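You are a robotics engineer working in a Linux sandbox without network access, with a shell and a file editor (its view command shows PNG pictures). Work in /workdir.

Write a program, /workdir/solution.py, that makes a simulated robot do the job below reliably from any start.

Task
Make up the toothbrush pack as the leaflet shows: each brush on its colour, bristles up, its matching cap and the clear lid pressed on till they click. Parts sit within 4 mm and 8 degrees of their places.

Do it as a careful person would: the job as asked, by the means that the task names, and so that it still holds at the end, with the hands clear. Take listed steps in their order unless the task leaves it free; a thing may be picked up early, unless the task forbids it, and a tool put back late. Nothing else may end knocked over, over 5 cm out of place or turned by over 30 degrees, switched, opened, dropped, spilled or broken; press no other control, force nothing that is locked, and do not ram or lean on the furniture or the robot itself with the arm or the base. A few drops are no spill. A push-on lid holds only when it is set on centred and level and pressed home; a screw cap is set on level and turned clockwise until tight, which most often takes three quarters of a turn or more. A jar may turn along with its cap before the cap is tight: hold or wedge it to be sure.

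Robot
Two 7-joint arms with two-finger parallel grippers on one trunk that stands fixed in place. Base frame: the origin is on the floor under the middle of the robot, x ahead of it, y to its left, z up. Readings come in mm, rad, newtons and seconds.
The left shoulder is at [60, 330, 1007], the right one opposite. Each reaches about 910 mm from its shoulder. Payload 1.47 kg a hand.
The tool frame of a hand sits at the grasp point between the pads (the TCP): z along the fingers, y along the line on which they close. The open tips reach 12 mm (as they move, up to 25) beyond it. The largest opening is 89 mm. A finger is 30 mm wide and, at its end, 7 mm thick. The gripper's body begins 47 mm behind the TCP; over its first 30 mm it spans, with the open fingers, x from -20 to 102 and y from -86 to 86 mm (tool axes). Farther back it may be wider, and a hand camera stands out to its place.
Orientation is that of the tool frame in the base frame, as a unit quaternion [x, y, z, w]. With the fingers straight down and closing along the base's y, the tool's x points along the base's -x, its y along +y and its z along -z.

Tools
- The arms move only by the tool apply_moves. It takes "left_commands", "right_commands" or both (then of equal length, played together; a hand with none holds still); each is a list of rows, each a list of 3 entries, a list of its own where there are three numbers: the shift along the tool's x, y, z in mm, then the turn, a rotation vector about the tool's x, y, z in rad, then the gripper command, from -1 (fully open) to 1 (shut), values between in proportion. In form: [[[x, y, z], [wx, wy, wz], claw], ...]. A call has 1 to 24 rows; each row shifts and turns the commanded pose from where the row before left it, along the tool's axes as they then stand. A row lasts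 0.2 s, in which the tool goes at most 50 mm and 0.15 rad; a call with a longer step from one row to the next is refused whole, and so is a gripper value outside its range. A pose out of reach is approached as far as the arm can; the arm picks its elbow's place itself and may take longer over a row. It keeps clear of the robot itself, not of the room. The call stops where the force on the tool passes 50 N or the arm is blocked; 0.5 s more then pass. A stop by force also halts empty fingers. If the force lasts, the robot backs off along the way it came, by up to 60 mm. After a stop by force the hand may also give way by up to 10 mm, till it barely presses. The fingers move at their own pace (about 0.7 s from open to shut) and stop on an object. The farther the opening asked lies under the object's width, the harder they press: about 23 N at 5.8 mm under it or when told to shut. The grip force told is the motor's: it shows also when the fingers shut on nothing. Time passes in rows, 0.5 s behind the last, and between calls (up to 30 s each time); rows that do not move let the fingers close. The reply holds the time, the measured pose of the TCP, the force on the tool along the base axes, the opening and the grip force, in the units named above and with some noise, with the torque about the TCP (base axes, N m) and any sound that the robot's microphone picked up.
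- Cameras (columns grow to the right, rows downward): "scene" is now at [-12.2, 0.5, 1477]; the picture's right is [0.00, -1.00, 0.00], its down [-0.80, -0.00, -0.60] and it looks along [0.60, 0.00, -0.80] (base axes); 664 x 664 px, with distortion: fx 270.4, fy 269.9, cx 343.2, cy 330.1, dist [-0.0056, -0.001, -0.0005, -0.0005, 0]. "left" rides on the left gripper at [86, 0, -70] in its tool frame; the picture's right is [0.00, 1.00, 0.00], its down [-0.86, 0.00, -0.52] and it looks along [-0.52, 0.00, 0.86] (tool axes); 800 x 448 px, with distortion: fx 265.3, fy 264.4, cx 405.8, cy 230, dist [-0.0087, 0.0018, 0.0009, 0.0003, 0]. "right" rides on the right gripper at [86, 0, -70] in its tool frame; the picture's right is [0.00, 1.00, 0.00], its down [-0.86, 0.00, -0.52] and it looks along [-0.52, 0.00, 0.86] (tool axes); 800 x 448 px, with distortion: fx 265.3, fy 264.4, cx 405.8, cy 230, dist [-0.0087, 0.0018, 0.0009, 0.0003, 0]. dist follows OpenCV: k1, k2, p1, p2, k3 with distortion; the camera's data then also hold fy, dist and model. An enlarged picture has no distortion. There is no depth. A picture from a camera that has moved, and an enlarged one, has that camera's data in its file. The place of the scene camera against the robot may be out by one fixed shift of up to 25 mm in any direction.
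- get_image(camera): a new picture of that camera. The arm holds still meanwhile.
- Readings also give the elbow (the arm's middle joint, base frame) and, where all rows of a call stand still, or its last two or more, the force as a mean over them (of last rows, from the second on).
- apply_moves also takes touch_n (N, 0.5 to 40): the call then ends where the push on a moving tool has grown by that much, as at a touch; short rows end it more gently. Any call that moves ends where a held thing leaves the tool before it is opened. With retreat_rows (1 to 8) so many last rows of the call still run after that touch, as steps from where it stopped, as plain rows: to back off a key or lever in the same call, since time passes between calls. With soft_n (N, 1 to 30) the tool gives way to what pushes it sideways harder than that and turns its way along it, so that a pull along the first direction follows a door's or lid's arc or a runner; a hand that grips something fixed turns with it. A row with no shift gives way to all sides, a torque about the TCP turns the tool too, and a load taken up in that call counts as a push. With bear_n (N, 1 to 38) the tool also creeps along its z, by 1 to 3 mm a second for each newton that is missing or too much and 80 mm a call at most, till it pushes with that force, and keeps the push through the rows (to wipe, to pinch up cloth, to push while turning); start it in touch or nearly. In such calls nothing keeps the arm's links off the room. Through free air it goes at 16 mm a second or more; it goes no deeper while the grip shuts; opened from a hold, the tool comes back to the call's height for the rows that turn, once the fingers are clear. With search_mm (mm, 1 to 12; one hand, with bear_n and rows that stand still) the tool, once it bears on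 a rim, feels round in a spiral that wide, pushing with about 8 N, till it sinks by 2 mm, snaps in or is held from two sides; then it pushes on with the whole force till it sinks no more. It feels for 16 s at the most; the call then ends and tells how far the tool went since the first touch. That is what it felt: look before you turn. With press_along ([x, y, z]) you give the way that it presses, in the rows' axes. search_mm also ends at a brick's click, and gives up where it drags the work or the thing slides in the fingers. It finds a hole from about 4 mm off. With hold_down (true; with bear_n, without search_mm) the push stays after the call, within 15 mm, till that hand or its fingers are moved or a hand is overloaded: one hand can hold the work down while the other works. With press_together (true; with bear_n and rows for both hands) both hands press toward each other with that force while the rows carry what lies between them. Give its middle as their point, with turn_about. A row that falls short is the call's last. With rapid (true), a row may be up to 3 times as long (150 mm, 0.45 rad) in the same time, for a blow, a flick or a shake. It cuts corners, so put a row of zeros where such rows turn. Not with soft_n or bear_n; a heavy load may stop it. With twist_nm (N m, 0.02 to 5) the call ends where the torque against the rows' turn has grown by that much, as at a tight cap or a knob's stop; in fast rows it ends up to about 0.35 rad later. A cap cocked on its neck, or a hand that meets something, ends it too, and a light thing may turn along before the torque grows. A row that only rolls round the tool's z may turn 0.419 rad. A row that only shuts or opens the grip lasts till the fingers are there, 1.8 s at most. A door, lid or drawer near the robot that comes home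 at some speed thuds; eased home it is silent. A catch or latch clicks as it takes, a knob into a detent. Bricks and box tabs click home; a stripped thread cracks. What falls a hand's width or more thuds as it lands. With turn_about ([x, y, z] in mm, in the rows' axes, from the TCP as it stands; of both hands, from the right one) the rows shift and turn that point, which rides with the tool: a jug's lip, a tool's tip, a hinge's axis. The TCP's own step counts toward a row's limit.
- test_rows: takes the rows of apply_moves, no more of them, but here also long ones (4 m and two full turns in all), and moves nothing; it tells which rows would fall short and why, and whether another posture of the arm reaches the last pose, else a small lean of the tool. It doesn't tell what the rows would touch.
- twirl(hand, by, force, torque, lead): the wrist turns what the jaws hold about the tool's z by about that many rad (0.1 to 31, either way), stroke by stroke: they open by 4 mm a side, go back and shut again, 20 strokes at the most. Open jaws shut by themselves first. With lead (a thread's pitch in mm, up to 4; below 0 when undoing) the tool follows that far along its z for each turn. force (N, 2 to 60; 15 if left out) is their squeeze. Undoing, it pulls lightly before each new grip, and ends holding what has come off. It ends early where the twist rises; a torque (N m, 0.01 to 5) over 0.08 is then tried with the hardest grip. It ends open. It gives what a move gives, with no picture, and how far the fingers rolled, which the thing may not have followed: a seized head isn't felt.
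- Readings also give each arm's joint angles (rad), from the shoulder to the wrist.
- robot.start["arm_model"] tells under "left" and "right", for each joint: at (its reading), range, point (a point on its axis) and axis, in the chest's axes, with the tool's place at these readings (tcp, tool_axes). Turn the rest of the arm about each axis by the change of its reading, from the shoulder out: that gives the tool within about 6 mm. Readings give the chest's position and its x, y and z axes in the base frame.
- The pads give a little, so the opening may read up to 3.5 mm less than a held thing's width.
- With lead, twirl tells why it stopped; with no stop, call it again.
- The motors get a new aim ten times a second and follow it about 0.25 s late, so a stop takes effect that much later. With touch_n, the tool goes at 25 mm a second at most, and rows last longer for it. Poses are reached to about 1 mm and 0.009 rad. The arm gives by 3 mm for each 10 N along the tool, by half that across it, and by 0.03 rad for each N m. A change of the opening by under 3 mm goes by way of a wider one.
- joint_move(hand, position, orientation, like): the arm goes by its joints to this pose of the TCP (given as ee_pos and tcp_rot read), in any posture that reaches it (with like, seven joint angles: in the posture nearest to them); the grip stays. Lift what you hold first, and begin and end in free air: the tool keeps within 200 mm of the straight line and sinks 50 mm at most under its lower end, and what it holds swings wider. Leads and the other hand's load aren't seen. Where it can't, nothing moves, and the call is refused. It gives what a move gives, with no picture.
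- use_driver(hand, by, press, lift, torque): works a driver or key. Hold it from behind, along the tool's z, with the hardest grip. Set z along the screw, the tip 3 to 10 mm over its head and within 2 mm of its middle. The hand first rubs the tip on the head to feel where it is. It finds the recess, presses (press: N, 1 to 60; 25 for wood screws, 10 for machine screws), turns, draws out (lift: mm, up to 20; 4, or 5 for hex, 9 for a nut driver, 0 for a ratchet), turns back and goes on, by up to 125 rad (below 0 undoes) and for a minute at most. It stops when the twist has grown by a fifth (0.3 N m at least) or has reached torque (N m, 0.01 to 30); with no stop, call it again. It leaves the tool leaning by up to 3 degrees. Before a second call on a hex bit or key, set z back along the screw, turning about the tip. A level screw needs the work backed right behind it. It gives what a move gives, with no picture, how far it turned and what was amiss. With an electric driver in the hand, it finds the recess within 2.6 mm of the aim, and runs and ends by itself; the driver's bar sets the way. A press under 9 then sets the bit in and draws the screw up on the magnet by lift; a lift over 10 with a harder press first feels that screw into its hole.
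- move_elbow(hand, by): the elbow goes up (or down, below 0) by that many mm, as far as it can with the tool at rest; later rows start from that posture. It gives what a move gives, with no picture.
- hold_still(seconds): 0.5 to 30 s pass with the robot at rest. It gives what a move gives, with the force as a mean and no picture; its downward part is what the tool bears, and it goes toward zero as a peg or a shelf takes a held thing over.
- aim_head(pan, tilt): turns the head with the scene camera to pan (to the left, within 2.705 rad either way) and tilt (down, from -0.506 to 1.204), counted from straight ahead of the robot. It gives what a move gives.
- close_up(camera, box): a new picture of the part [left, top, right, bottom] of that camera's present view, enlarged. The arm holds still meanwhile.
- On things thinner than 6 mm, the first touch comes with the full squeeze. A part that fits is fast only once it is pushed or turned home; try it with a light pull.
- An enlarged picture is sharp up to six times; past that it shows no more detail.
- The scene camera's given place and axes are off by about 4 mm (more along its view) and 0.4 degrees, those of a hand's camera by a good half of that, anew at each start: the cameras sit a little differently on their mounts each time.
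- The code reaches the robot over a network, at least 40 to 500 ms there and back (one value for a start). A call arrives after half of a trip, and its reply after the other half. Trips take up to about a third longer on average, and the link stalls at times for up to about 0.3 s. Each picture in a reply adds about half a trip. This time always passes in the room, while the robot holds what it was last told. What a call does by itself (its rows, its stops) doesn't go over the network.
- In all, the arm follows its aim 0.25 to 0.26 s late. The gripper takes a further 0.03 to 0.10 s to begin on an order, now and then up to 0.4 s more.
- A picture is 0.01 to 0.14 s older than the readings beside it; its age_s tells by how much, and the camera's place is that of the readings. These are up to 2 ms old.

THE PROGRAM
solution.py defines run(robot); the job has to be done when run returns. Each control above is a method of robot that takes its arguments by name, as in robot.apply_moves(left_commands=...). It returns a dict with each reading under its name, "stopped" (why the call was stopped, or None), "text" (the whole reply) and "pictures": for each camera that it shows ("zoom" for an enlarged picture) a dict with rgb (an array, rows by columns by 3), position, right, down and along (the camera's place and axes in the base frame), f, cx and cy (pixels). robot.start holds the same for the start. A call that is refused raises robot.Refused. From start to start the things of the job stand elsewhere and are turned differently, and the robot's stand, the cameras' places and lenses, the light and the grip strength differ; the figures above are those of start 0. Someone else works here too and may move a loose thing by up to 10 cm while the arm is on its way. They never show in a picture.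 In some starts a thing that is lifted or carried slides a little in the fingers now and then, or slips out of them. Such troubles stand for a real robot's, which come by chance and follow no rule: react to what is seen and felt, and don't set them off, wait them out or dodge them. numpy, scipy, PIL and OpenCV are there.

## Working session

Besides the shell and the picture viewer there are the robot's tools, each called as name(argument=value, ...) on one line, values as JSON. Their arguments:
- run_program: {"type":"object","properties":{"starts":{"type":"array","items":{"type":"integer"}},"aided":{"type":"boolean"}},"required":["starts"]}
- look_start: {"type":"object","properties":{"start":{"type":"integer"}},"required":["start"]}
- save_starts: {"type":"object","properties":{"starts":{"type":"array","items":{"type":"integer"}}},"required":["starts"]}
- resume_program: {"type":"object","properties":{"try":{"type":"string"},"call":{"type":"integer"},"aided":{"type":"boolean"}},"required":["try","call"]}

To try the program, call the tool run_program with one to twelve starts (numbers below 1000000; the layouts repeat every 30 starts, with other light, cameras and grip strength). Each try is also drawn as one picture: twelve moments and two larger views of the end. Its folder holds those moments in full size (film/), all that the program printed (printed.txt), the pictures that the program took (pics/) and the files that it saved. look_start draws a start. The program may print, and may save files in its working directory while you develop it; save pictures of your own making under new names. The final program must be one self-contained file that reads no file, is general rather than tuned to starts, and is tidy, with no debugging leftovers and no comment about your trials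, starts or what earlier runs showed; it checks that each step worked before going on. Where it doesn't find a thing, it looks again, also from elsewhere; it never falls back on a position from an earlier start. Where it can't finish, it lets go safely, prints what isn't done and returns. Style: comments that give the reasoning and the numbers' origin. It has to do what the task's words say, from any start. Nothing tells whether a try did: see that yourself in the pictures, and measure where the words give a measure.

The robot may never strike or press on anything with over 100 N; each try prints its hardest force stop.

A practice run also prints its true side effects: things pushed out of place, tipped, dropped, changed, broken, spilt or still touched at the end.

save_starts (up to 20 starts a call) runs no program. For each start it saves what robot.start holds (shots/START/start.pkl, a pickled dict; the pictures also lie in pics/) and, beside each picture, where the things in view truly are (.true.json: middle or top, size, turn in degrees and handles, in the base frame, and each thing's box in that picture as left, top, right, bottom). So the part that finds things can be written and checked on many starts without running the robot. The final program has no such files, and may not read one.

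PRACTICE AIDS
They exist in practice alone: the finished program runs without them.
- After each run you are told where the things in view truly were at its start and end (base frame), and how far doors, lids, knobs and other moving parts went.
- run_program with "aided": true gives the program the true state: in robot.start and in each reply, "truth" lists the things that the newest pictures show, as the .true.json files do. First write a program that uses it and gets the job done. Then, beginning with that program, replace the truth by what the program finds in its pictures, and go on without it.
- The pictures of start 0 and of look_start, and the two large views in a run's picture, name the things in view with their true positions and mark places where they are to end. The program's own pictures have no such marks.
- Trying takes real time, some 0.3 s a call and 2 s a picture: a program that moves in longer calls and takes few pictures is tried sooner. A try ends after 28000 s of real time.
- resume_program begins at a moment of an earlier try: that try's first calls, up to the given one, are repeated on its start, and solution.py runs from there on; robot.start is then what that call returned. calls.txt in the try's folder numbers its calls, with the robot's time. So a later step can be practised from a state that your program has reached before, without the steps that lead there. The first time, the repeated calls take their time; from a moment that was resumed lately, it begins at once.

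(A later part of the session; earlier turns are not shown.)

```bash
cd /workdir && cat dev/d_hand.py dev/dbg.py dev/ld.py dev/mk.sh dev/m6.py dev/e3.py
```

```text
# ---------------------------------------------------------------- the hands

OPEN = 89.0                        # the largest opening
TIP = 24.5                         # the finger tips beyond the TCP at the small openings used here
FINGER_HALF = 15.0                 # half a finger's width
CAMERA = np.array([86.0, 0, -70])  # the hand camera in the tool frame
SIGHT = np.array([-0.52, 0, 0.86])  # the way it looks
# From the arm model: the wrist joint lies 247 mm behind the TCP and 76 mm off the tool's axis,
# and 649 mm from the shoulder when the arm is straight.
WRIST_BACK, WRIST_OFF, STRAIGHT = 247.0, 76.0, 649.0


class Trouble(Exception):
    """A step did not go as planned; the caller looks again and retries."""


def fingers_down(point, heading=0.0, pitch=0.0, roll=0.0):
    """The tool with the middle of its finger tips at the point and its camera's side toward the
    heading. A pitch above 0 leans the wrist away from that side, a roll leans it sideways."""
    R = turn(heading * Z) @ turn(roll * X) @ np.diag([1.0, -1, -1]) @ turn(pitch * Y)
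    return Pose(point - TIP * R[:, 2], R)


def heading_of(tool):
    return np.arctan2(tool.R[0, 1], -tool.R[1, 1])


def gripper_blocks(gap):
    """The gripper as boxes in the tool frame: each finger's tip, shank and link, and the body."""
    tip, y = 25 - 13 * (gap / OPEN) ** 2, gap / 2
    boxes = [grid((-15.5, 15.5), (y, y + 7.5), (tip, tip - 40)), grid((-15.5, 15.5), (y + 2, y + 15), (tip - 17, tip - 45)),
             np.vstack([grid((-19, 19), (y + 3, y + 21), [tip - 38]), grid((-19, 19), (y, y + 23), [tip - 50]),
                        grid((-19, 19), (10, 52), [-47])])]
    return [box * [1, side, 1] for box in boxes for side in (-1, 1)] + [grid((-38, 38), (-50, 50), (-47, -80))]


class Hand:
    def __init__(self, robot, side):
        self.robot, self.side = robot, side
        self.sign = 1 if side == "left" else -1
        chest = Pose(robot.start["chest position"], np.transpose(robot.start["chest axes"]))
        self.shoulder = chest(robot.start["arm_model"][side]["point"][0])
        self.mount = None
        self.read(robot.start)
        self.aim = self.pose           # rows count from the commanded pose, so it is kept book of
        self.claw = 1 - 2 * self.gap / OPEN

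    def read(self, reply):
        def get(name):
            return reply[f"{self.side}_{name}"]
        self.pose = Pose(get("ee_pos"), Rotation.from_quat(get("tcp_rot")).as_matrix())
        self.gap, self.joints = get("finger_gap"), np.array(get("joint angles"))
        self.force = np.array(reply.get(f"{self.side}_mean force", get("ft_force")))
        self.text = reply["text"]
        return reply

    def stretch(self, tool):
        """How far the wrist joint is from the shoulder with the tool there."""
        local = tool.R.T @ (tool.p - self.shoulder) - WRIST_BACK * Z
        return np.hypot(np.hypot(local[0], local[1]) - WRIST_OFF, local[2])

    def twist(self, tool):
        """About where the last joint stands with the tool there: 0 with the camera on the side
        away from the shoulder. It can't pass +-3.05."""
        local = tool.R.T @ (tool.p - self.shoulder) - WRIST_BACK * Z
        return np.arctan2(local[1], local[0])

    def reaches(self, tool, spare=8.0):
        return self.stretch(tool) < STRAIGHT - spare and abs(self.twist(tool)) < 2.8

    def send(self, poses, **options):
        """One row for each pose. Gives why the rows were stopped, or None."""
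        for first in range(0, len(poses), 24):
            rows = []
            for pose in poses[first:first + 24]:
                step = (self.aim.inv() @ pose).six()
                rows.append([step[:3].tolist(), step[3:].tolist(), float(np.clip(self.claw, -1, 1))])
                self.aim = pose
            reply = self.read(self.robot.apply_moves(**{f"{self.side}_commands": rows}, **options))
            why = reply["stopped"] or ("out of reach" if "out of reach" in self.text else None)
            if why or "bear_n" in options:
                self.aim = self.pose
            if why:
                return why
        return None

    def path(self, start, goal, step, pivot=TIP * Z):
        """Poses that take the pivot along a straight line, by at most `step` mm a row, easing in
        and out. The tool turns the way round that keeps the last joint off its stop."""
        swing = wrap(heading_of(goal) - heading_of(start))
        swing += 2 * np.pi * np.round((self.twist(goal) - self.twist(start) - swing) / (2 * np.pi))
        rest = turn_vector((turn(swing * Z) @ start.R).T @ goal.R)
        a, b = start(pivot), goal(pivot)
        angle = abs(swing) + np.linalg.norm(rest)
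        length = np.linalg.norm(b - a) + angle * np.linalg.norm(pivot)
        count = int(np.ceil(1.3 * max(length / step, angle / min(0.14, step / 100), 0.1)))
        poses = []
        for t in np.arange(1, count + 1) / count:
            t -= 0.28 * np.sin(2 * np.pi * t) / (2 * np.pi)
            R = turn(t * swing * Z) @ start.R @ turn(t * rest)
            poses.append(Pose(a + t * (b - a) - R @ pivot, R))
        return poses

    def try_move(self, *goals, step=45.0, **options):
        poses = [self.aim]
        for goal in goals:
            poses += self.path(poses[-1], goal, step)
        # The arm lags; three more rows let it come to rest before a reading or a picture.
        return self.send(poses[1:] + [goal] * (0 if options else 3), **options)

    def move(self, *goals, **options):
        why = self.try_move(*goals, **options)
        if why:
            raise Trouble(f"the {self.side} hand was stopped: {why}")

    def swing_to(self, goal):
        """Goes by the joints, into the plain posture with the elbow up."""
        away = goal.p - self.shoulder
        like = [-self.sign * np.arctan2(away[1], away[0]), 0.3, 0, 1.8, 0, 1.2, self.sign * self.twist(goal)]
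        self.read(self.robot.joint_move(hand=self.side, position=goal.p.tolist(), like=[float(q) for q in like],
                                        orientation=Rotation.from_matrix(goal.R).as_quat().tolist()))
        self.aim = goal

    def settle(self, goal, within=0.25):
        """Poses are reached to about 1 mm only, so what the readings show is added to the aim."""
        for _ in range(4):
            shift, angle = self.pose.distance(goal)
            if shift < within and angle < within / 100 or shift > 10:
                break
            self.send([self.aim @ self.pose.inv() @ goal] * 2)
        self.aim = goal

    def open_to(self, gap):
        self.claw = 1 - 2 * gap / OPEN
        self.send([self.aim])

    def rest(self, seconds=0.5):
        self.read(self.robot.hold_still(seconds=seconds))

    def viewpoint(self, target, distance, heading, pitch):
        """The tool pose that has the target in the camera's clear part, above the fingers."""
        R = fingers_down(np.zeros(3), heading, pitch).R
        return Pose(target - R @ (CAMERA + distance * turn(0.3 * Y) @ SIGHT), R)

    def look(self, points=None):
        """A picture from this hand: whole, or enlarged round the points."""
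        blocks = [self.pose(block) for block in gripper_blocks(self.gap)]
        if points is None:
            return View(self.robot.get_image(camera=self.side)["pictures"][self.side], self.mount, blocks)
        lens = self.robot.start["pictures"][self.side]
        size = np.array(lens["rgb"].shape[1::-1], float)
        local = (self.pose.inv()(points) - CAMERA) @ np.c_[Y, np.cross(SIGHT, Y), SIGHT]
        pixels = np.clip(local[:, :2] / np.maximum(local[:, 2:], 1) * lens["f"] + [lens["cx"], lens["cy"]], 0, size)
        # The box has the picture's own shape; past six times there is no more detail.
        half = size / 2 * np.clip((np.ptp(pixels, axis=0) / size).max(), 1 / 6, 1)
        middle = np.clip((pixels.min(0) + pixels.max(0)) / 2, half, size - half)
        box = np.round(np.r_[middle - half, middle + half]).astype(int).tolist()
        return View(self.robot.close_up(camera=self.side, box=box)["pictures"]["zoom"], self.mount, blocks)


import pickle, time
np.set_printoptions(precision=2, suppress=True, linewidth=170)
_N = [0]
def keep(view, name, **extra):
    _N[0] += 1
    pickle.dump(dict(jpg=cv2.imencode('.png', view.rgb[..., ::-1])[1], told=(view.told.p, view.told.R), cam=(view.camera.p, view.camera.R), f=view.f, c=view.centre, blocks=view.blocks, **extra), open(f'{_N[0]:03d}_{name}.pkl', 'wb'))
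    cv2.imwrite(f'{_N[0]:03d}_{name}.jpg', view.rgb[..., ::-1])
def six(p): return p.six() * [1, 1, 1, 57.3, 57.3, 57.3]
def extra_lines(text): return [l for l in text.split('\n') if not l.startswith(('left_', 'right_', 'chest', 'head pan', 'clock')) and 'allow a turn' not in l]
def resumed(robot, n):
    st = pickle.load(open(f'/workdir/shots/{n % 30}/start.pkl', 'rb'))
    robot.start.update(robot.hold_still(seconds=0.5))
    for k in ('pictures', 'arm_model'): robot.start[k] = st[k]
def tr(reply, *names):
    for t in reply.get('truth', []):
        if any(n in t['name'] for n in names): print('   ', t['name'], t['centre'], t['yaw'], t['tilt'], t['foot_top_z'])

import pickle, glob, sys, time
from PIL import Image
np.set_printoptions(precision=2, suppress=True, linewidth=170)
def six(p): return p.six() * [1, 1, 1, 57.3, 57.3, 57.3]
def ld(pattern, mount='kept'):
    f = sorted(glob.glob(pattern))[0]; d = pickle.load(open(f, 'rb'))
    R = d['told'][1]
    v = View(dict(rgb=cv2.imdecode(d['jpg'], 1)[..., ::-1], position=d['told'][0], right=R[:, 0], down=R[:, 1], along=R[:, 2], f=d['f'][0], fy=d['f'][1], cx=d['c'][0], cy=d['c'][1]), None if isinstance(mount, str) else mount)
    if isinstance(mount, str): v.camera = Pose(*d['cam'])
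    v.blocks = d.get('blocks', ()); v.d = d; v.name = f
    if 'tool' in d: v.tool = Pose(*d['tool'])
    return v
def draw(v, items, reach=1.0):
    im = v.rgb.copy()
    for shape, pose in items:
        for g in shape.edges(pose.inv()(v.camera.p)):
            for u in v.project(pose(g[0])): cv2.circle(im, tuple(np.round(u * 16).astype(int).tolist()), 20, (255, 255, 255), -1, cv2.LINE_AA, 4)
        for u in find_edges(v, pose, shape, reach)[1]: cv2.circle(im, tuple(np.round(u * 16).astype(int).tolist()), 14, (0, 0, 0), -1, cv2.LINE_AA, 4)
    cv2.putText(im, v.name[-34:], (3, 12), 0, 0.45, (255, 255, 0), 1)
    return im
def sheet(ims, cols=2, name='m1.png', width=1600):
    h = max(i.shape[0] for i in ims); w = max(i.shape[1] for i in ims)
    W = Image.new('RGB', (w * cols, h * ((len(ims) + cols - 1) // cols)))
    for n, i in enumerate(ims): W.paste(Image.fromarray(i), (n % cols * w, n // cols * h))
    if W.width > width: W = W.resize((width, W.height * width // W.width), Image.LANCZOS)
    W.save(name)
#!/bin/bash
# offline test: core + loader + test script
cd /workdir; cat dev/a_geo.py dev/b_view.py dev/c_model.py dev/d_hand.py $(ls dev/e_find.py dev/f_job.py 2>/dev/null) dev/ld.py $1 > dev/t.py; shift; python3 dev/t.py "$@"
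def chart(views, height, fn):
    pts = grid(np.arange(940, 440, -2.), np.arange(560, -560, -2.), [height])
    acc = 0; n = 0
    for v in views:
        px = v.project(pts); seen = v.shows(px) & (v.sample(v.mask('finger'), px) < 0.01)
        acc = acc + fn(v, px) * seen[:, None]; n = n + seen[:, None]
    return (acc / np.maximum(n, 1)).reshape(250, 560, -1)
ims = []
for d in sorted(glob.glob('runs/019_*'))[:5] + sorted(glob.glob('runs/018_*'))[3:6]:
    vs = [ld(d + '/*survey' + s + '.pkl') for s in ('left', 'right')]
    ims.append(chart(vs, 744, lambda v, px: np.stack([v.sample(v.smooth[..., c], px) for c in range(3)], -1)).astype(np.uint8))
    def warm(v, px):
        r, g, b = np.moveaxis(v.smooth, -1, 0)
        return np.clip(128 + 300 * v.sample((r - b) / (r + b + 8), px), 0, 255)[:, None] * np.ones(3)
    ims.append(cv2.applyColorMap(chart(vs, 744, warm).astype(np.uint8), cv2.COLORMAP_TURBO)[..., ::-1])
sheet(ims, 4, width=2000)
print(vs[0].d['dist'], [t['name'] for t in vs[0].d['truth']])

def run(robot):
    L, R = Hand(robot, 'left'), Hand(robot, 'right')
    for h in (L, R):
        h.swing_to(fingers_down(np.array([430, 380 * h.sign, 950]), -np.pi / 2 * h.sign))
    for h in (L, R):
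        h.move(h.viewpoint(np.array([695, 115 * h.sign, 740.]), 340, -np.pi / 2 * h.sign, 0.25))
    for h in (L, R):
        rep = robot.get_image(camera=h.side)
        v = View(rep['pictures'][h.side], None, [h.pose(b) for b in gripper_blocks(h.gap)])
        keep(v, 'survey' + h.side, truth=rep.get('truth'), dist=rep['pictures'][h.side].get('dist'))
```

```bash
cd /workdir && cat dev/e1.py dev/e2.py; ls runs runs/019_start10 runs/012_start2; cat shots/2/pics/000_scene.true.json | head -c 3500
```

```text
def truth(robot, name):
    t = {t['name']: t for t in robot.start['truth']}[name]
    return np.array(t['centre']), np.radians(t['yaw'])

def lean(hand, make):
    for roll in np.arange(0, 0.4, 0.02):
        for s in (1, -1):
            if hand.reaches(make(s * roll)): return s * roll

def calib(hand, base, bp):
    h = -np.pi / 2 * hand.sign
    views = []
    for dist, dh, pitch in ((300, 0, 0.3), (170, 0, 0.3), (220, -1.2 * hand.sign, -0.1), (220, 1.3 * hand.sign, 0.1)):
        t = hand.viewpoint(bp([67, 0, 0]), dist, h + dh, pitch)
        print(hand.side, 'view', t.p, hand.stretch(t), hand.twist(t))
        if not hand.reaches(t): continue
        hand.move(t); e0 = six(t.inv() @ hand.pose); hand.rest(); print('  err', e0, six(t.inv() @ hand.pose), hand.joints)
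        views.append(hand.look(bp(corners((45, 72, 0)) + [67, 0, 0]))); keep(views[-1], 'cal' + hand.side)
    hand.mount, p, e = calibrate(base, bp, views)
    print(hand.mount * [1,1,1,57,57,57], p.p, np.degrees(p.yaw), e)
    return p

def run(robot):
    t0 = time.time()
    L, R = Hand(robot, 'left'), Hand(robot, 'right')
    park = lambda h: fingers_down(np.array([430, 380 * h.sign, 950]), -np.pi / 2 * h.sign)
    L.swing_to(park(L)); R.swing_to(park(R))
    base = Base(['blue', 'pink', 'green', 'orange'])
    c, y = truth(robot, 'toothbrush pack base'); bp = Pose.flat(c - [0, 0, 6], y)
    bR = calib(R, base, bp); R.move(park(R))
    bL = calib(L, base, bp)
    for colour in ('pink', 'orange', 'blue', 'green'):
        c, y = truth(robot, colour + ' toothbrush'); g = Pose.flat(c - [0, 0, 3], y + np.pi / 2)
        br = Brush(colour)
        roll = lean(L, lambda r: fingers_down(g([-33, 0, -5]), g.yaw, 0.1, r))
        pre = fingers_down(g([0, 0, 80]), g.yaw, 0.1, roll); pre = pre.shifted(-X * max(0, L.stretch(pre) - 635))
        L.claw = 1 - 60 / OPEN
        L.move(pre); v = L.look(g(corners((110, 25, 10)))); keep(v, 'brush')
        g, s = fit(br, g, [v], [5, 5, 3, .002, .002, .1], 6); print(colour, 'roll', roll, g.p, np.degrees(g.yaw), s)
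        gr = fingers_down(g([-33, 0, -6]), g.yaw, 0.1, roll)
        L.move(gr.nudged([0, 0, -30, 0, 0, 0]), gr, step=25); print(six(gr.inv() @ L.pose)); L.settle(gr); print(six(gr.inv() @ L.pose))
        L.open_to(0); print('gap', L.gap, L.force, L.joints)
        held = L.pose.inv() @ g
        v = L.look(g(corners((110, 25, 10)))); keep(v, 'gripped', tool=(L.pose.p, L.pose.R))
        q, s = fit(br, g, [v], [3, 3, 3, .002, .03, .03], 3); print(' gripped', six(g.inv() @ q), s)
        L.move(gr.nudged([0, 0, -45, 0, 0, 0]), step=20)
        held = Pose(held.p, fingers_down(np.zeros(3), 0, 0.1, 0).R.T)
        seat = bL @ Pose([-1.5, base.lane(colour), Base.SEAT + 5])
        L.move(seat.shifted(45 * Z) @ held.inv(), step=30)
        L.move(seat.shifted(16 * Z) @ held.inv(), step=20); L.rest()
        v = L.look(bL(corners((70, 70, 0)) + [30, 0, 0])); keep(v, 'hover', tool=(L.pose.p, L.pose.R))
        b2, s = fit(base, bL, [v], [3, 3, 1, .002, .002, .03], 3); print(' base', six(bL.inv() @ b2), s)
        q, s = fit(br, L.pose @ held, [v], [3, 3, 3, .002, .03, .03], 3); print(' held', six(held.inv() @ L.pose.inv() @ q), s)
        L.settle(seat.shifted(9 * Z) @ held.inv(), 0.25) if L.try_move(seat.shifted(9 * Z) @ held.inv()) is None else 0
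        for dz in (6, 3, 1, 0, -1, -2, -3, -4, -5):
            L.send([seat.shifted(dz * Z) @ held.inv()] * 3)
            print('  dz', dz, six(seat.inv() @ L.pose @ held), L.force, extra_lines(L.text))
            if L.force[2] > 14: break
        L.move(seat @ held.inv())
        L.open_to(22); L.move(L.aim.shifted(80 * Z + bL.R[:, 0] * 35), step=25); L.rest()
        v = L.look(bL(corners((110, 70, 0)))); keep(v, 'placed')
        b2, s = fit(base, bL, [v], [3, 3, 1, .002, .002, .03], 3); print(' base', six(bL.inv() @ b2), s)
        q, s = fit(br, seat, [v], [3, 3, 3, .002, .03, .03], 3); print(' seated', six(seat.inv() @ q), s)
    L.move(park(L))
    print('bR', bR.p, bR.yaw, R.mount.tolist(), 'bL', bL.p, bL.yaw, L.mount.tolist(), time.time() - t0)

def truth(robot, name):
    t = {t['name']: t for t in robot.start['truth']}[name]
    return np.array(t['centre']), np.radians(t['yaw'])

def lean(hand, make):
    for roll in np.arange(0, 0.4, 0.02):
        for s in (1, -1):
            if hand.reaches(make(s * roll)): return s * roll

def calib(hand, base, bp):
    h = -np.pi / 2 * hand.sign
    views = []
    for dist, dh, pitch in ((300, 0, 0.3), (170, 0, 0.3), (220, -1.2 * hand.sign, -0.1), (220, 1.3 * hand.sign, 0.1)):
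        t = hand.viewpoint(bp([67, 0, 0]), dist, h + dh, pitch)
        print(hand.side, 'view', t.p, hand.stretch(t), hand.twist(t))
        if not hand.reaches(t): continue
        hand.move(t); e0 = six(t.inv() @ hand.pose); hand.rest(); print('  err', e0, six(t.inv() @ hand.pose), hand.joints)
        views.append(hand.look(bp(corners((45, 72, 0)) + [67, 0, 0]))); keep(views[-1], 'cal' + hand.side)
    hand.mount, p, e = calibrate(base, bp, views)
    print(hand.mount * [1,1,1,57,57,57], p.p, np.degrees(p.yaw), e)
    return p


def touch_floor(hand, bp):
    h = -np.pi / 2 * hand.sign
    hand.claw = 1
    at = bp([-33, 0, 0])
    hand.move(fingers_down(at + 40 * Z, h), fingers_down(at + 8 * Z, h), step=25)
    hand.send([hand.aim] * 6, bear_n=3); print('floor', hand.pose.p, hand.force, extra_lines(hand.text))
    hand.move(fingers_down(at + 60 * Z, h))

def run(robot):
    print(robot.start.keys())
    st = pickle.load(open('/workdir/shots/2/start.pkl', 'rb'))
    for k in ('pictures', 'arm_model'):
        if not robot.start.get(k): robot.start[k] = st[k]
    L, R = Hand(robot, 'left'), Hand(robot, 'right')
    park = lambda h: fingers_down(np.array([430, 380 * h.sign, 950]), -np.pi / 2 * h.sign)
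    R.mount = np.array([-0.0039, 1.5087, -3.375, 0.000229, -0.00162, -0.00095])
    base = Base(['blue', 'pink', 'green', 'orange'])
    bR = Pose.flat([645.3, -27, 743.95], -1.5207)
    for colour, x in (('green', 658), ('blue', 708)):
        cap = Cap(colour); g = Pose.flat([x, -217, 754], -np.pi / 2)
        roll = lean(R, lambda r: fingers_down(g([6, 0, -5]), g.yaw + np.pi, 0.2, r))
        gr = fingers_down(g([6, 0, -5]), g.yaw + np.pi, 0.2, roll)
        R.claw = 1 - 70 / OPEN
        R.move(gr.nudged([0, 0, -60, 0, 0, 0])); v = R.look(g(corners((25, 15, 15)))); keep(v, 'cap')
        g2, s = fit(cap, g, [v], [5, 5, .3, .002, .002, .1], 5); print(colour, roll, six(g.inv() @ g2), s); g = g2
        gr = fingers_down(g([6, 0, -5]), g.yaw + np.pi, 0.2, roll)
        R.move(gr, step=20); R.settle(gr, 0.5); held = R.pose.inv() @ g
        R.open_to(0); print('gap', R.gap, R.force)
        v = R.look(g(corners((25, 15, 15)))); keep(v, 'capgrip', tool=(R.pose.p, R.pose.R))
        q, s = fit(cap, R.pose @ held, [v], [3, 3, 3, .01, .03, .01], 3); print(' gripped', six(held.inv() @ R.pose.inv() @ q), s)
        R.move(gr.shifted(30 * Z), step=15)
        y = base.lane(colour)
        on = bR @ Pose([92 + 2 - 18, y, 17.7])
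        R.move(on.nudged([50, 0, 25, 0, 0, 0]) @ held.inv(), step=25)
        # hold
        at = bR([-33, y, 19])
        L.claw = 1
        L.move(fingers_down(at + 50 * Z, bR.yaw + np.pi, -0.3), fingers_down(at + 8 * Z, bR.yaw + np.pi, -0.3))
        L.send([L.aim] * 6, bear_n=15, hold_down=True, press_along=(L.aim.R.T @ -Z).tolist()); print('hold', L.pose(TIP * Z) - at, L.force, L.joints, extra_lines(L.text))
        R.move(on.nudged([44, 0, 0, 0, 0, 0]) @ held.inv(), step=15)
        v = R.look(bR(corners((55, 70, 0)) + [85, 0, 0])); keep(v, 'capready', tool=(R.pose.p, R.pose.R))
        b2, s = fit(base, bR, [v], [3, 3, 1, .002, .002, .03], 3); print(' base', six(bR.inv() @ b2), s); bR = b2
        v = R.look((R.pose @ held)(corners((25, 15, 15)))); keep(v, 'capreadyz', tool=(R.pose.p, R.pose.R))
        q, s = fit(cap, R.pose @ held, [v], [3, 3, 3, .01, .03, .01], 3); print(' held', six(held.inv() @ R.pose.inv() @ q), s)
        on = bR @ Pose([92 + 2 - 18, y, 17.7])
        bias = np.zeros(3)
        for dx in (41, 38, 36, 34, 32, 30, 28, 25, 20, 15, 10, 7, 5, 3, 2, 1, 0, -1, -2, -3, -4, -5, -6, -7, -8, -9, -10):
            R.send([on.nudged(np.r_[np.array([dx, 0, 0]) + bias, 0, 0, 0]) @ held.inv()] * 3)
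            e = six(on.inv() @ R.pose @ held)
            if dx > 33: bias[1:] -= 0.6 * e[1:3]
            print('  dx', dx, e, on.R.T @ R.force, extra_lines(R.text))
            if dx in (32, 20, 0): keep(R.look(bR(corners((55, 50, 0)) + [85, y, 0])), 'ins', tool=(R.pose.p, R.pose.R))
            if np.linalg.norm(R.force) > 16 or 'click' in R.text: break
        R.aim = R.pose
        R.open_to(24); R.move(R.aim.shifted(70 * Z + bR.R[:, 0] * 30), step=25)
        L.aim = L.pose; L.move(L.aim.shifted(60 * Z))
        v = R.look(bR(corners((60, 70, 0)) + [60, 0, 10])); keep(v, 'capon')
        b2, s = fit(base, bR, [v], [3, 3, 1, .002, .002, .03], 3); print(' base', six(bR.inv() @ b2), s); bR = b2
runs:
003_start8
004_start21
005_start21
006_start2
007_start2
008_start2
009_start2
010_start2
011_start2
012_start2
013_start2
014_start2
015_start2
016_start2
017_start2
018_start0
018_start1
018_start2
018_start3
018_start4
018_start5
018_start6
018_start7
018_start8
018_start9
019_start10
019_start11
019_start12
019_start13
019_start14
019_start15
019_start16
019_start17
019_start18
019_start19

runs/012_start2:
001_base.jpg
001_base.pkl
002_lidpre.jpg
002_lidpre.pkl
003_lidprew.jpg
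003_lidprew.pkl
004_lidpre2.jpg
004_lidpre2.pkl
005_lidgrip.jpg
005_lidgrip.pkl
006_lidup.jpg
006_lidup.pkl
007_overw.jpg
007_overw.pkl
008_over.jpg
008_over.pkl
009_overtail.jpg
009_overtail.pkl
010_end.jpg
010_end.pkl
calls.txt
film
film.png
pics
printed.txt
solution.py

runs/019_start10:
001_surveyleft.jpg
001_surveyleft.pkl
002_surveyright.jpg
002_surveyright.pkl
calls.txt
film
film.png
pics
printed.txt
solution.py
{"time_s": 0.0, "things": [{"name": "toothbrush pack base", "centre": [646.0, -26.0, 750.0], "size": [214.0, 146.0, 21.0], "yaw": -87.0, "tilt": 0, "foot_top_z": [740.0, 761.0], "box": [293, 275, 365, 317]}, {"name": "blue toothbrush", "centre": [750.0, 290.0, 763.0], "size": [12.0, 16.0, 185.0], "yaw": 178.0, "tilt": 90, "foot_top_z": [755.0, 771.0], "box": [201, 272, 258, 278]}, {"name": "pink toothbrush", "centre": [650.0, 294.0, 763.0], "size": [12.0, 16.0, 185.0], "yaw": 178.0, "tilt": 90, "foot_top_z": [755.0, 771.0], "box": [193, 295, 254, 301]}, {"name": "green toothbrush", "centre": [800.0, 287.0, 763.0], "size": [12.0, 16.0, 185.0], "yaw": 178.0, "tilt": 90, "foot_top_z": [755.0, 771.0], "box": [204, 261, 260, 267]}, {"name": "orange toothbrush", "centre": [700.0, 292.0, 763.0], "size": [12.0, 16.0, 185.0], "yaw": 178.0, "tilt": 90, "foot_top_z": [755.0, 771.0], "box": [197, 283, 257, 289]}, {"name": "blue brush cap", "centre": [708.0, -217.0, 754.0], "size": [16.0, 20.0, 36.0], "yaw": 180.0, "tilt": 90, "foot_top_z": [744.0, 764.0], "box": [379, 273, 391, 280]}, {"name": "pink brush cap", "centre": [808.0, -217.0, 754.0], "size": [16.0, 20.0, 36.0], "yaw": 180.0, "tilt": 90, "foot_top_z": [744.0, 764.0], "box": [375, 252, 386, 259]}, {"name": "green brush cap", "centre": [658.0, -217.0, 754.0], "size": [16.0, 20.0, 36.0], "yaw": 180.0, "tilt": 90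, "foot_top_z": [744.0, 764.0], "box": [381, 284, 394, 291]}, {"name": "orange brush cap", "centre": [758.0, -217.0, 754.0], "size": [16.0, 20.0, 36.0], "yaw": 180.0, "tilt": 90, "foot_top_z": [744.0, 764.0], "box": [376, 261, 388, 269]}, {"name": "pack lid", "centre": [733.0, -334.0, 769.0], "size": [207.0, 139.0, 50.0], "yaw": 0.0, "tilt": 0, "foot_top_z": [744.0, 794.0], "box": [392, 242, 448, 295]}]}
```

View /workdir/m1.png

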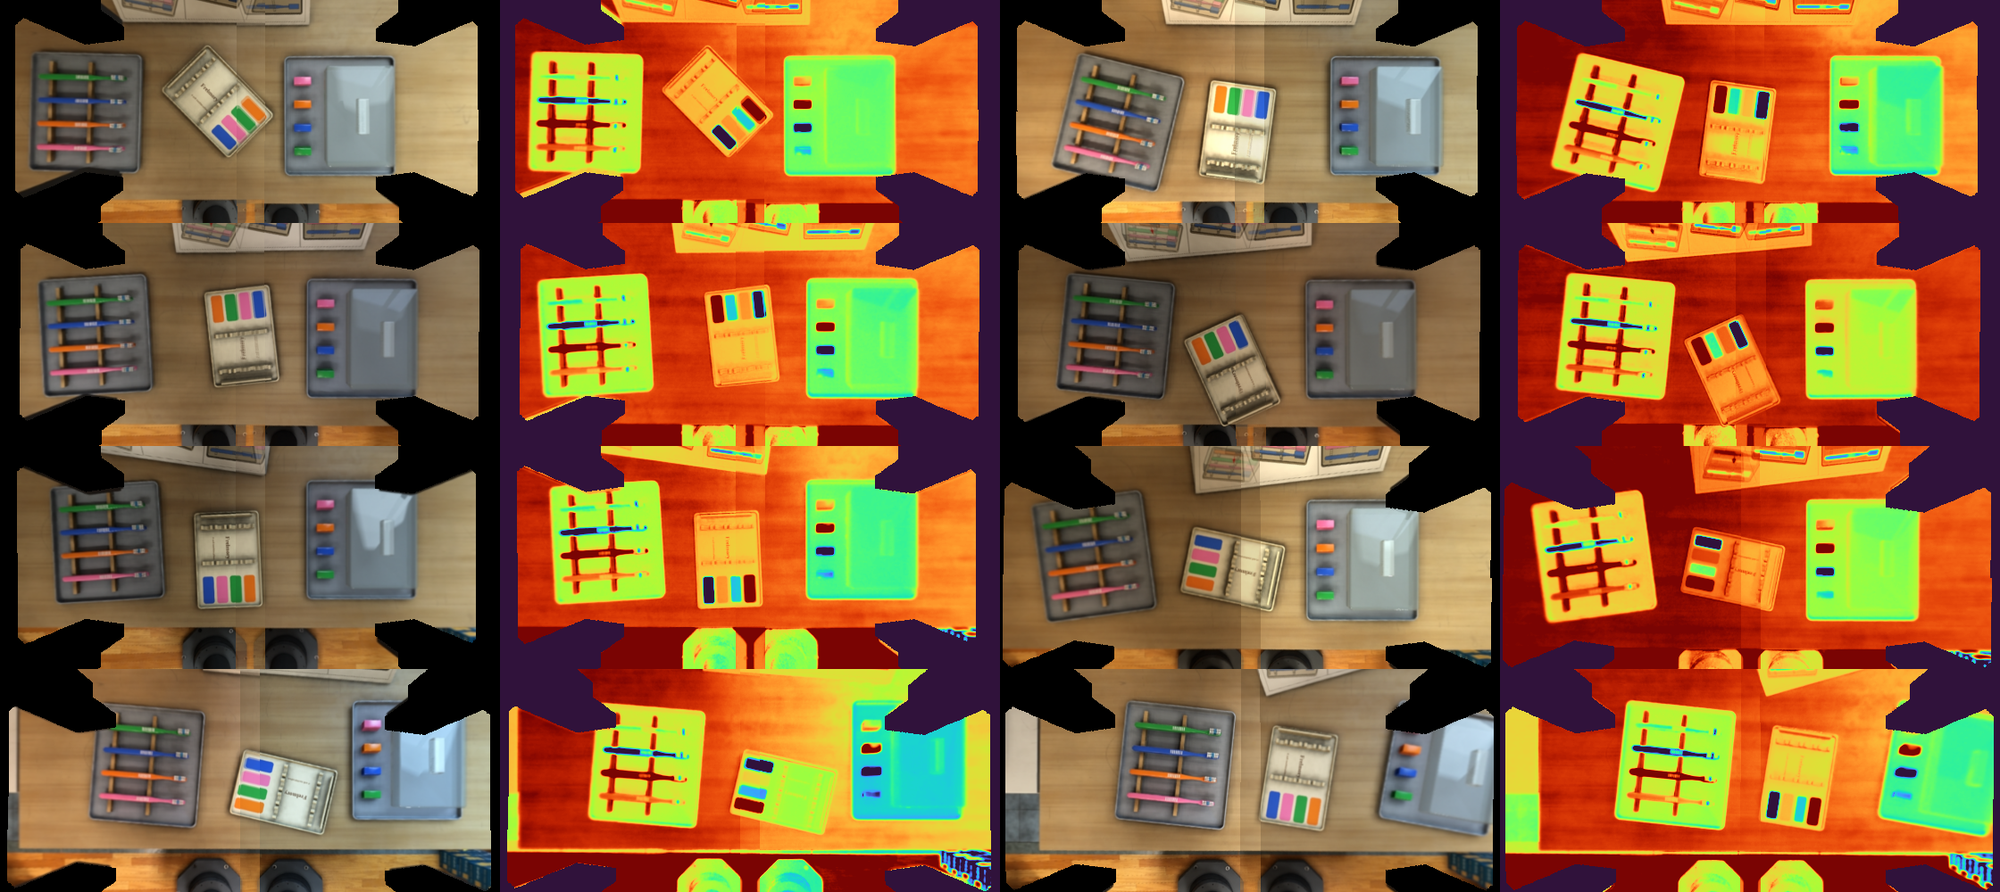

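View /workdir/start0/pics/000_scene.png

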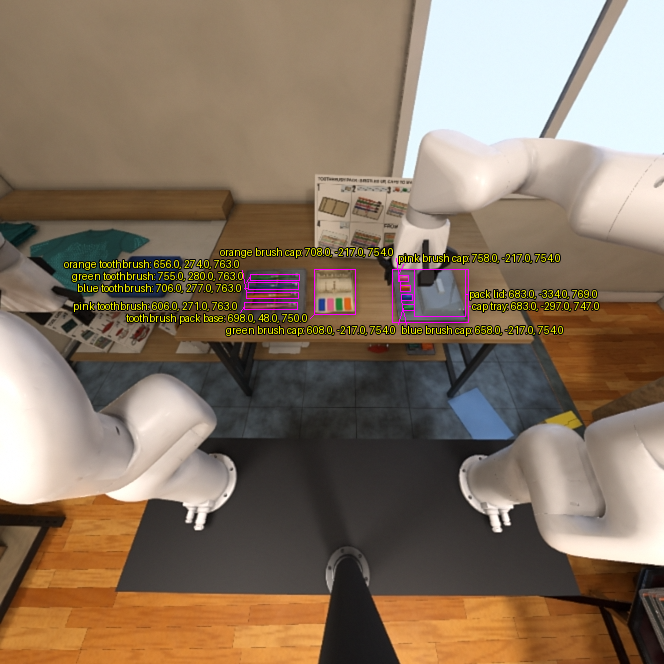

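```bash
cd /workdir && ls runs/007_start2 runs/009_start2 runs/014_start2 runs/011_start2 | grep -v pkl | tr '\n' ' '; cat dev/mont.py; python3 dev/mont.py m1.png 2 runs/007_start2/009_*.jpg runs/007_start2/010_*.jpg runs/007_start2/011_*.jpg runs/007_start2/012_*.jpg runs/009_start2/001_*.jpg runs/009_start2/002_*.jpg runs/009_start2/003_*.jpg runs/009_start2/005_*.jpg
```

```text
runs/007_start2: 001_calright.jpg 002_calright.jpg 003_calright.jpg 004_calright.jpg 005_calleft.jpg 006_calleft.jpg 007_calleft.jpg 008_brush.jpg 009_gripped.jpg 010_hover.jpg 011_placed.jpg 012_brush.jpg 013_gripped.jpg 014_hover.jpg 015_placed.jpg 016_brush.jpg 017_gripped.jpg 018_hover.jpg 019_placed.jpg 020_brush.jpg 021_gripped.jpg 022_hover.jpg 023_placed.jpg calls.txt film film.png pics printed.txt solution.py  runs/009_start2: 001_cap.jpg 002_capgrip.jpg 003_capready.jpg 004_capreadyz.jpg 005_ins.jpg 006_ins.jpg 007_ins.jpg 008_capon.jpg 009_cap.jpg 010_capgrip.jpg 011_capready.jpg 012_capreadyz.jpg 013_ins.jpg 014_ins.jpg 015_ins.jpg 016_capon.jpg calls.txt film film.png pics printed.txt solution.py  runs/011_start2: 001_scene.jpg 002_pressed.jpg 003_dragged.jpg 004_hard.jpg 005_lifted.jpg 006_side.jpg calls.txt film film.png pics printed.txt solution.py  runs/014_start2: 001_loose.jpg 002_pressed.jpg calls.txt film film.png pics printed.txt solution.py import sys
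from PIL import Image, ImageDraw
out, cols = sys.argv[1], int(sys.argv[2]); fs = sys.argv[3:]
ims = [Image.open(f).convert('RGB') for f in fs]
w = max(i.width for i in ims); h = max(i.height for i in ims)
W = Image.new('RGB', (w * cols, h * ((len(ims) + cols - 1) // cols)))
for n, (i, f) in enumerate(zip(ims, fs)):
    ImageDraw.Draw(i).text((3, 3), f.split('/')[-1], fill=(255, 255, 0))
    W.paste(i, ((n % cols) * w, (n // cols) * h))
if W.width > 1600: W = W.resize((1600, W.height * 1600 // W.width), Image.LANCZOS)
W.save(out)
```

View /workdir/m1.png

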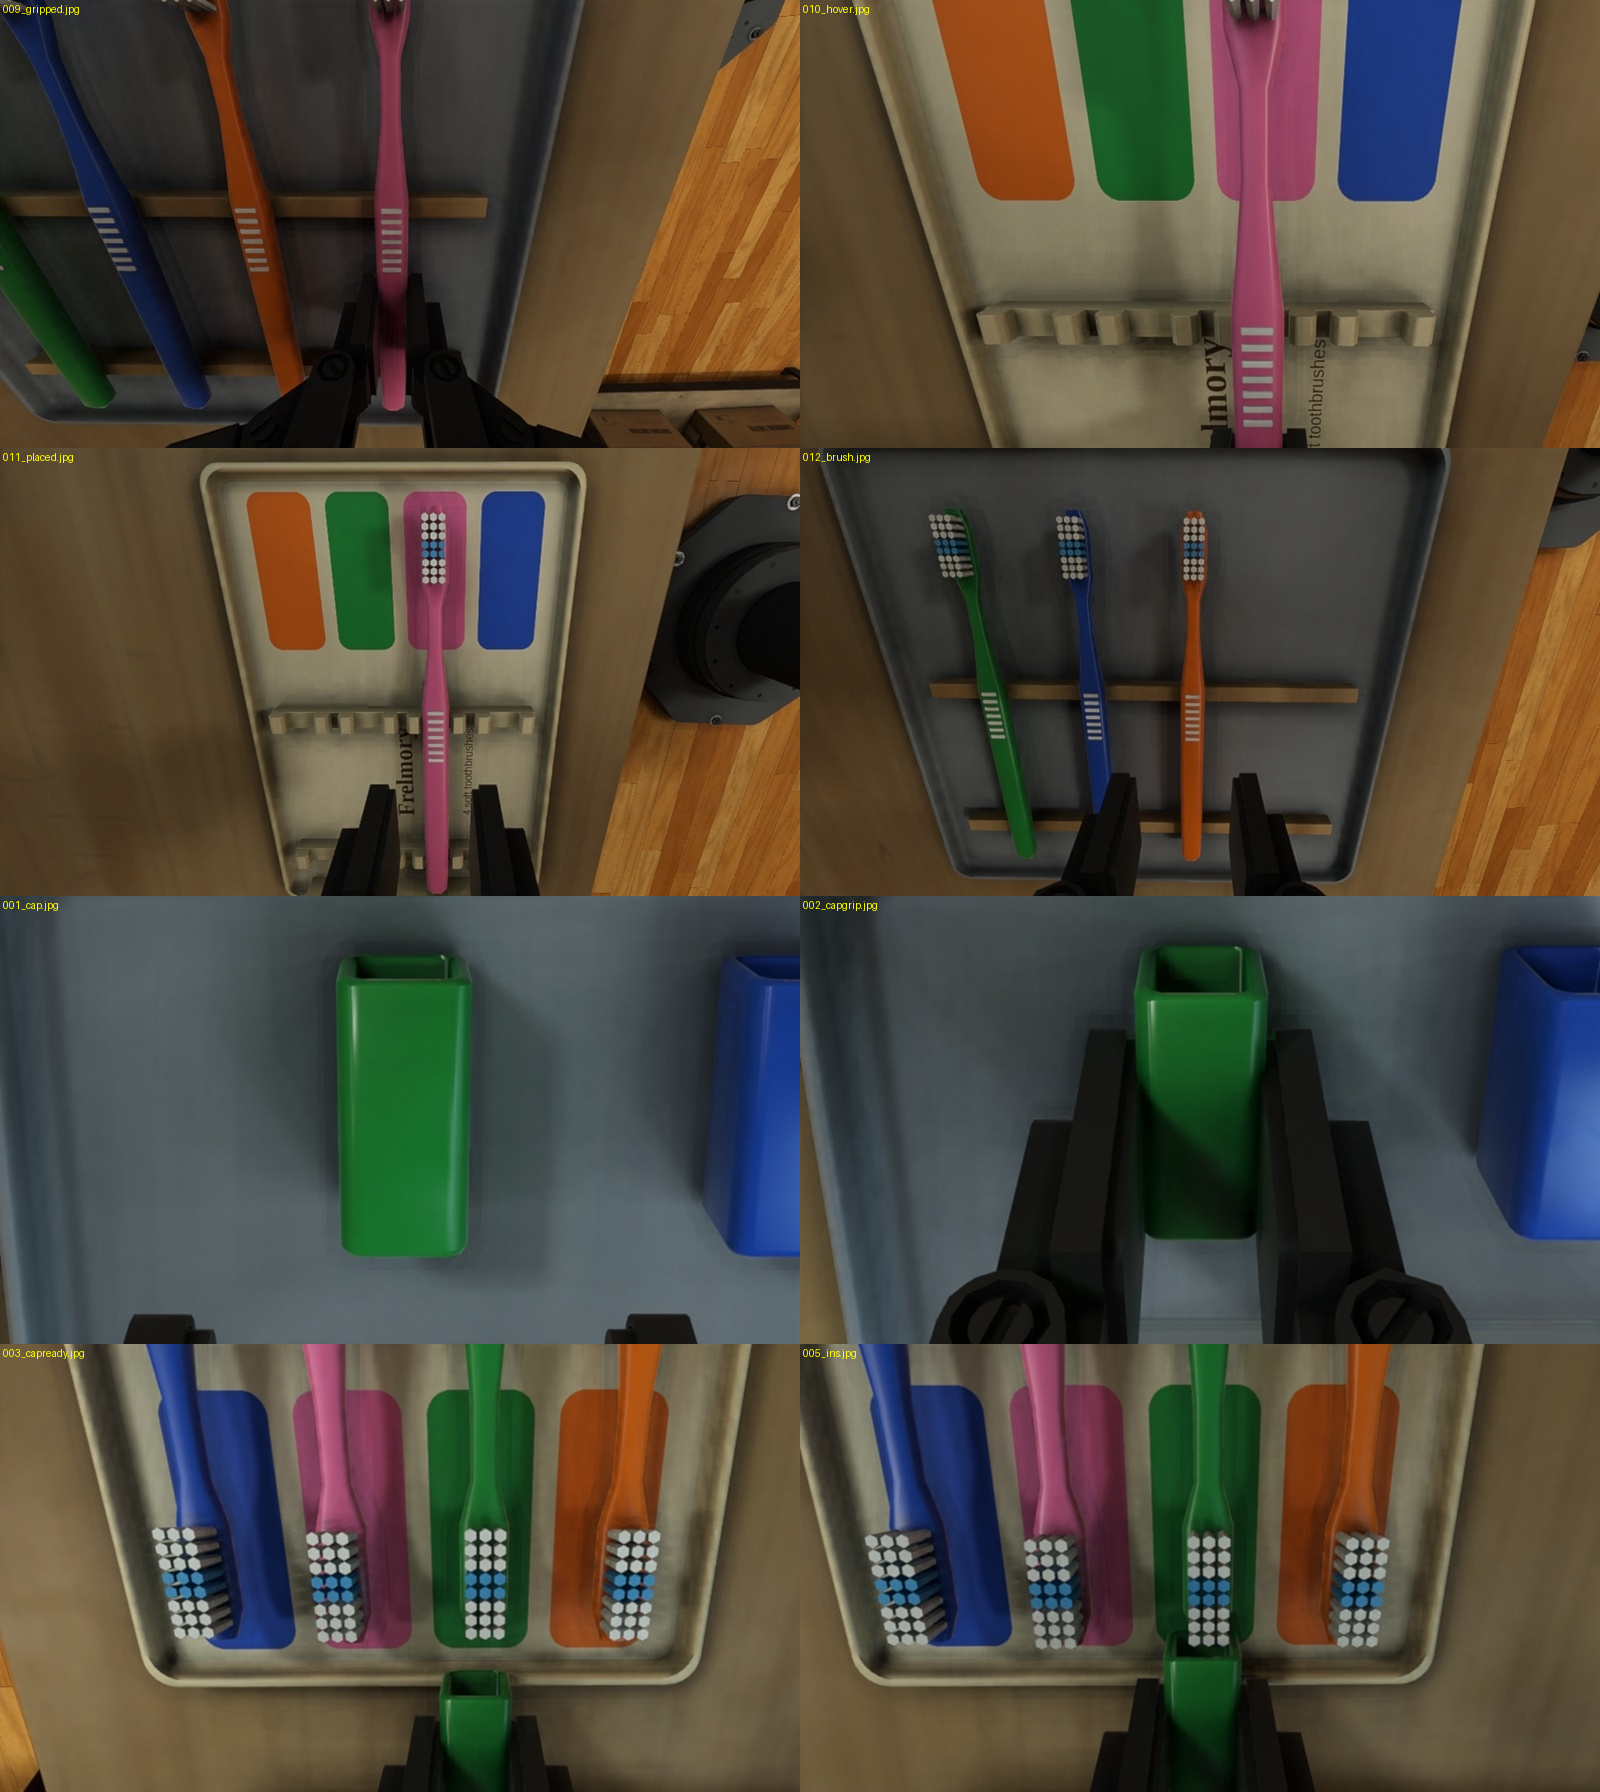

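```bash
cd /workdir && python3 dev/mont.py m1.png 2 runs/012_start2/00[2-9]_*.jpg runs/014_start2/*.jpg; cat runs/014_start2/printed.txt | head -40
```

```text
  dz 56 [ 0.01  0.33 55.04] [0.1  0.02 0.04] []
  dz 54 [-0.06  1.03 52.44] [-0.15  0.35 -0.04] []
  dz 52 [-0.25  1.34 51.34] [-0.41 -0.3   1.29] []
  dz 50 [-0.24  1.61 51.34] [-0.72 -0.48  3.49] []
  dz 48 [-0.44  1.82 51.34] [-1.91 -0.79  6.05] []
  dz 46 [-0.71  2.5  51.04] [-2.17 -1.19  9.07] []
  dz 44 [-0.74  2.73 51.04] [-3.27 -1.13 11.8 ] []
  dz 42 [-1.5   3.83 51.14] [-2.64 -1.43 13.68] []
  dz 40 [-1.31  3.72 50.14] [-4.67 -2.16 15.5 ] ['heard: snap']
    toothbrush pack base [661.0, -21.0, 750.0] -88.0 0 [740.0, 761.0]
    blue toothbrush [615.0, -22.0, 762.0] -178.0 95 [745.0, 779.0]
    green toothbrush [677.0, -19.0, 762.0] -178.0 96 [745.0, 780.0]
    blue brush cap [617.0, -100.0, 756.0] -178.0 96 [744.0, 767.0]
    green brush cap [679.0, -97.0, 756.0] -178.0 96 [744.0, 767.0]
    pack lid [661.0, -21.0, 769.0] 92.0 0 [744.0, 794.0]
    toothbrush pack base [660.0, -21.0, 750.0] -88.0 0 [740.0, 761.0]
    blue toothbrush [614.0, -23.0, 762.0] -178.0 95 [745.0, 779.0]
    green toothbrush [676.0, -20.0, 762.0] -178.0 96 [745.0, 780.0]
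    blue brush cap [616.0, -100.0, 756.0] -178.0 96 [744.0, 767.0]
    green brush cap [678.0, -97.0, 756.0] -178.0 96 [744.0, 768.0]
    pack lid [660.0, -21.0, 769.0] 92.0 0 [744.0, 794.0]
```

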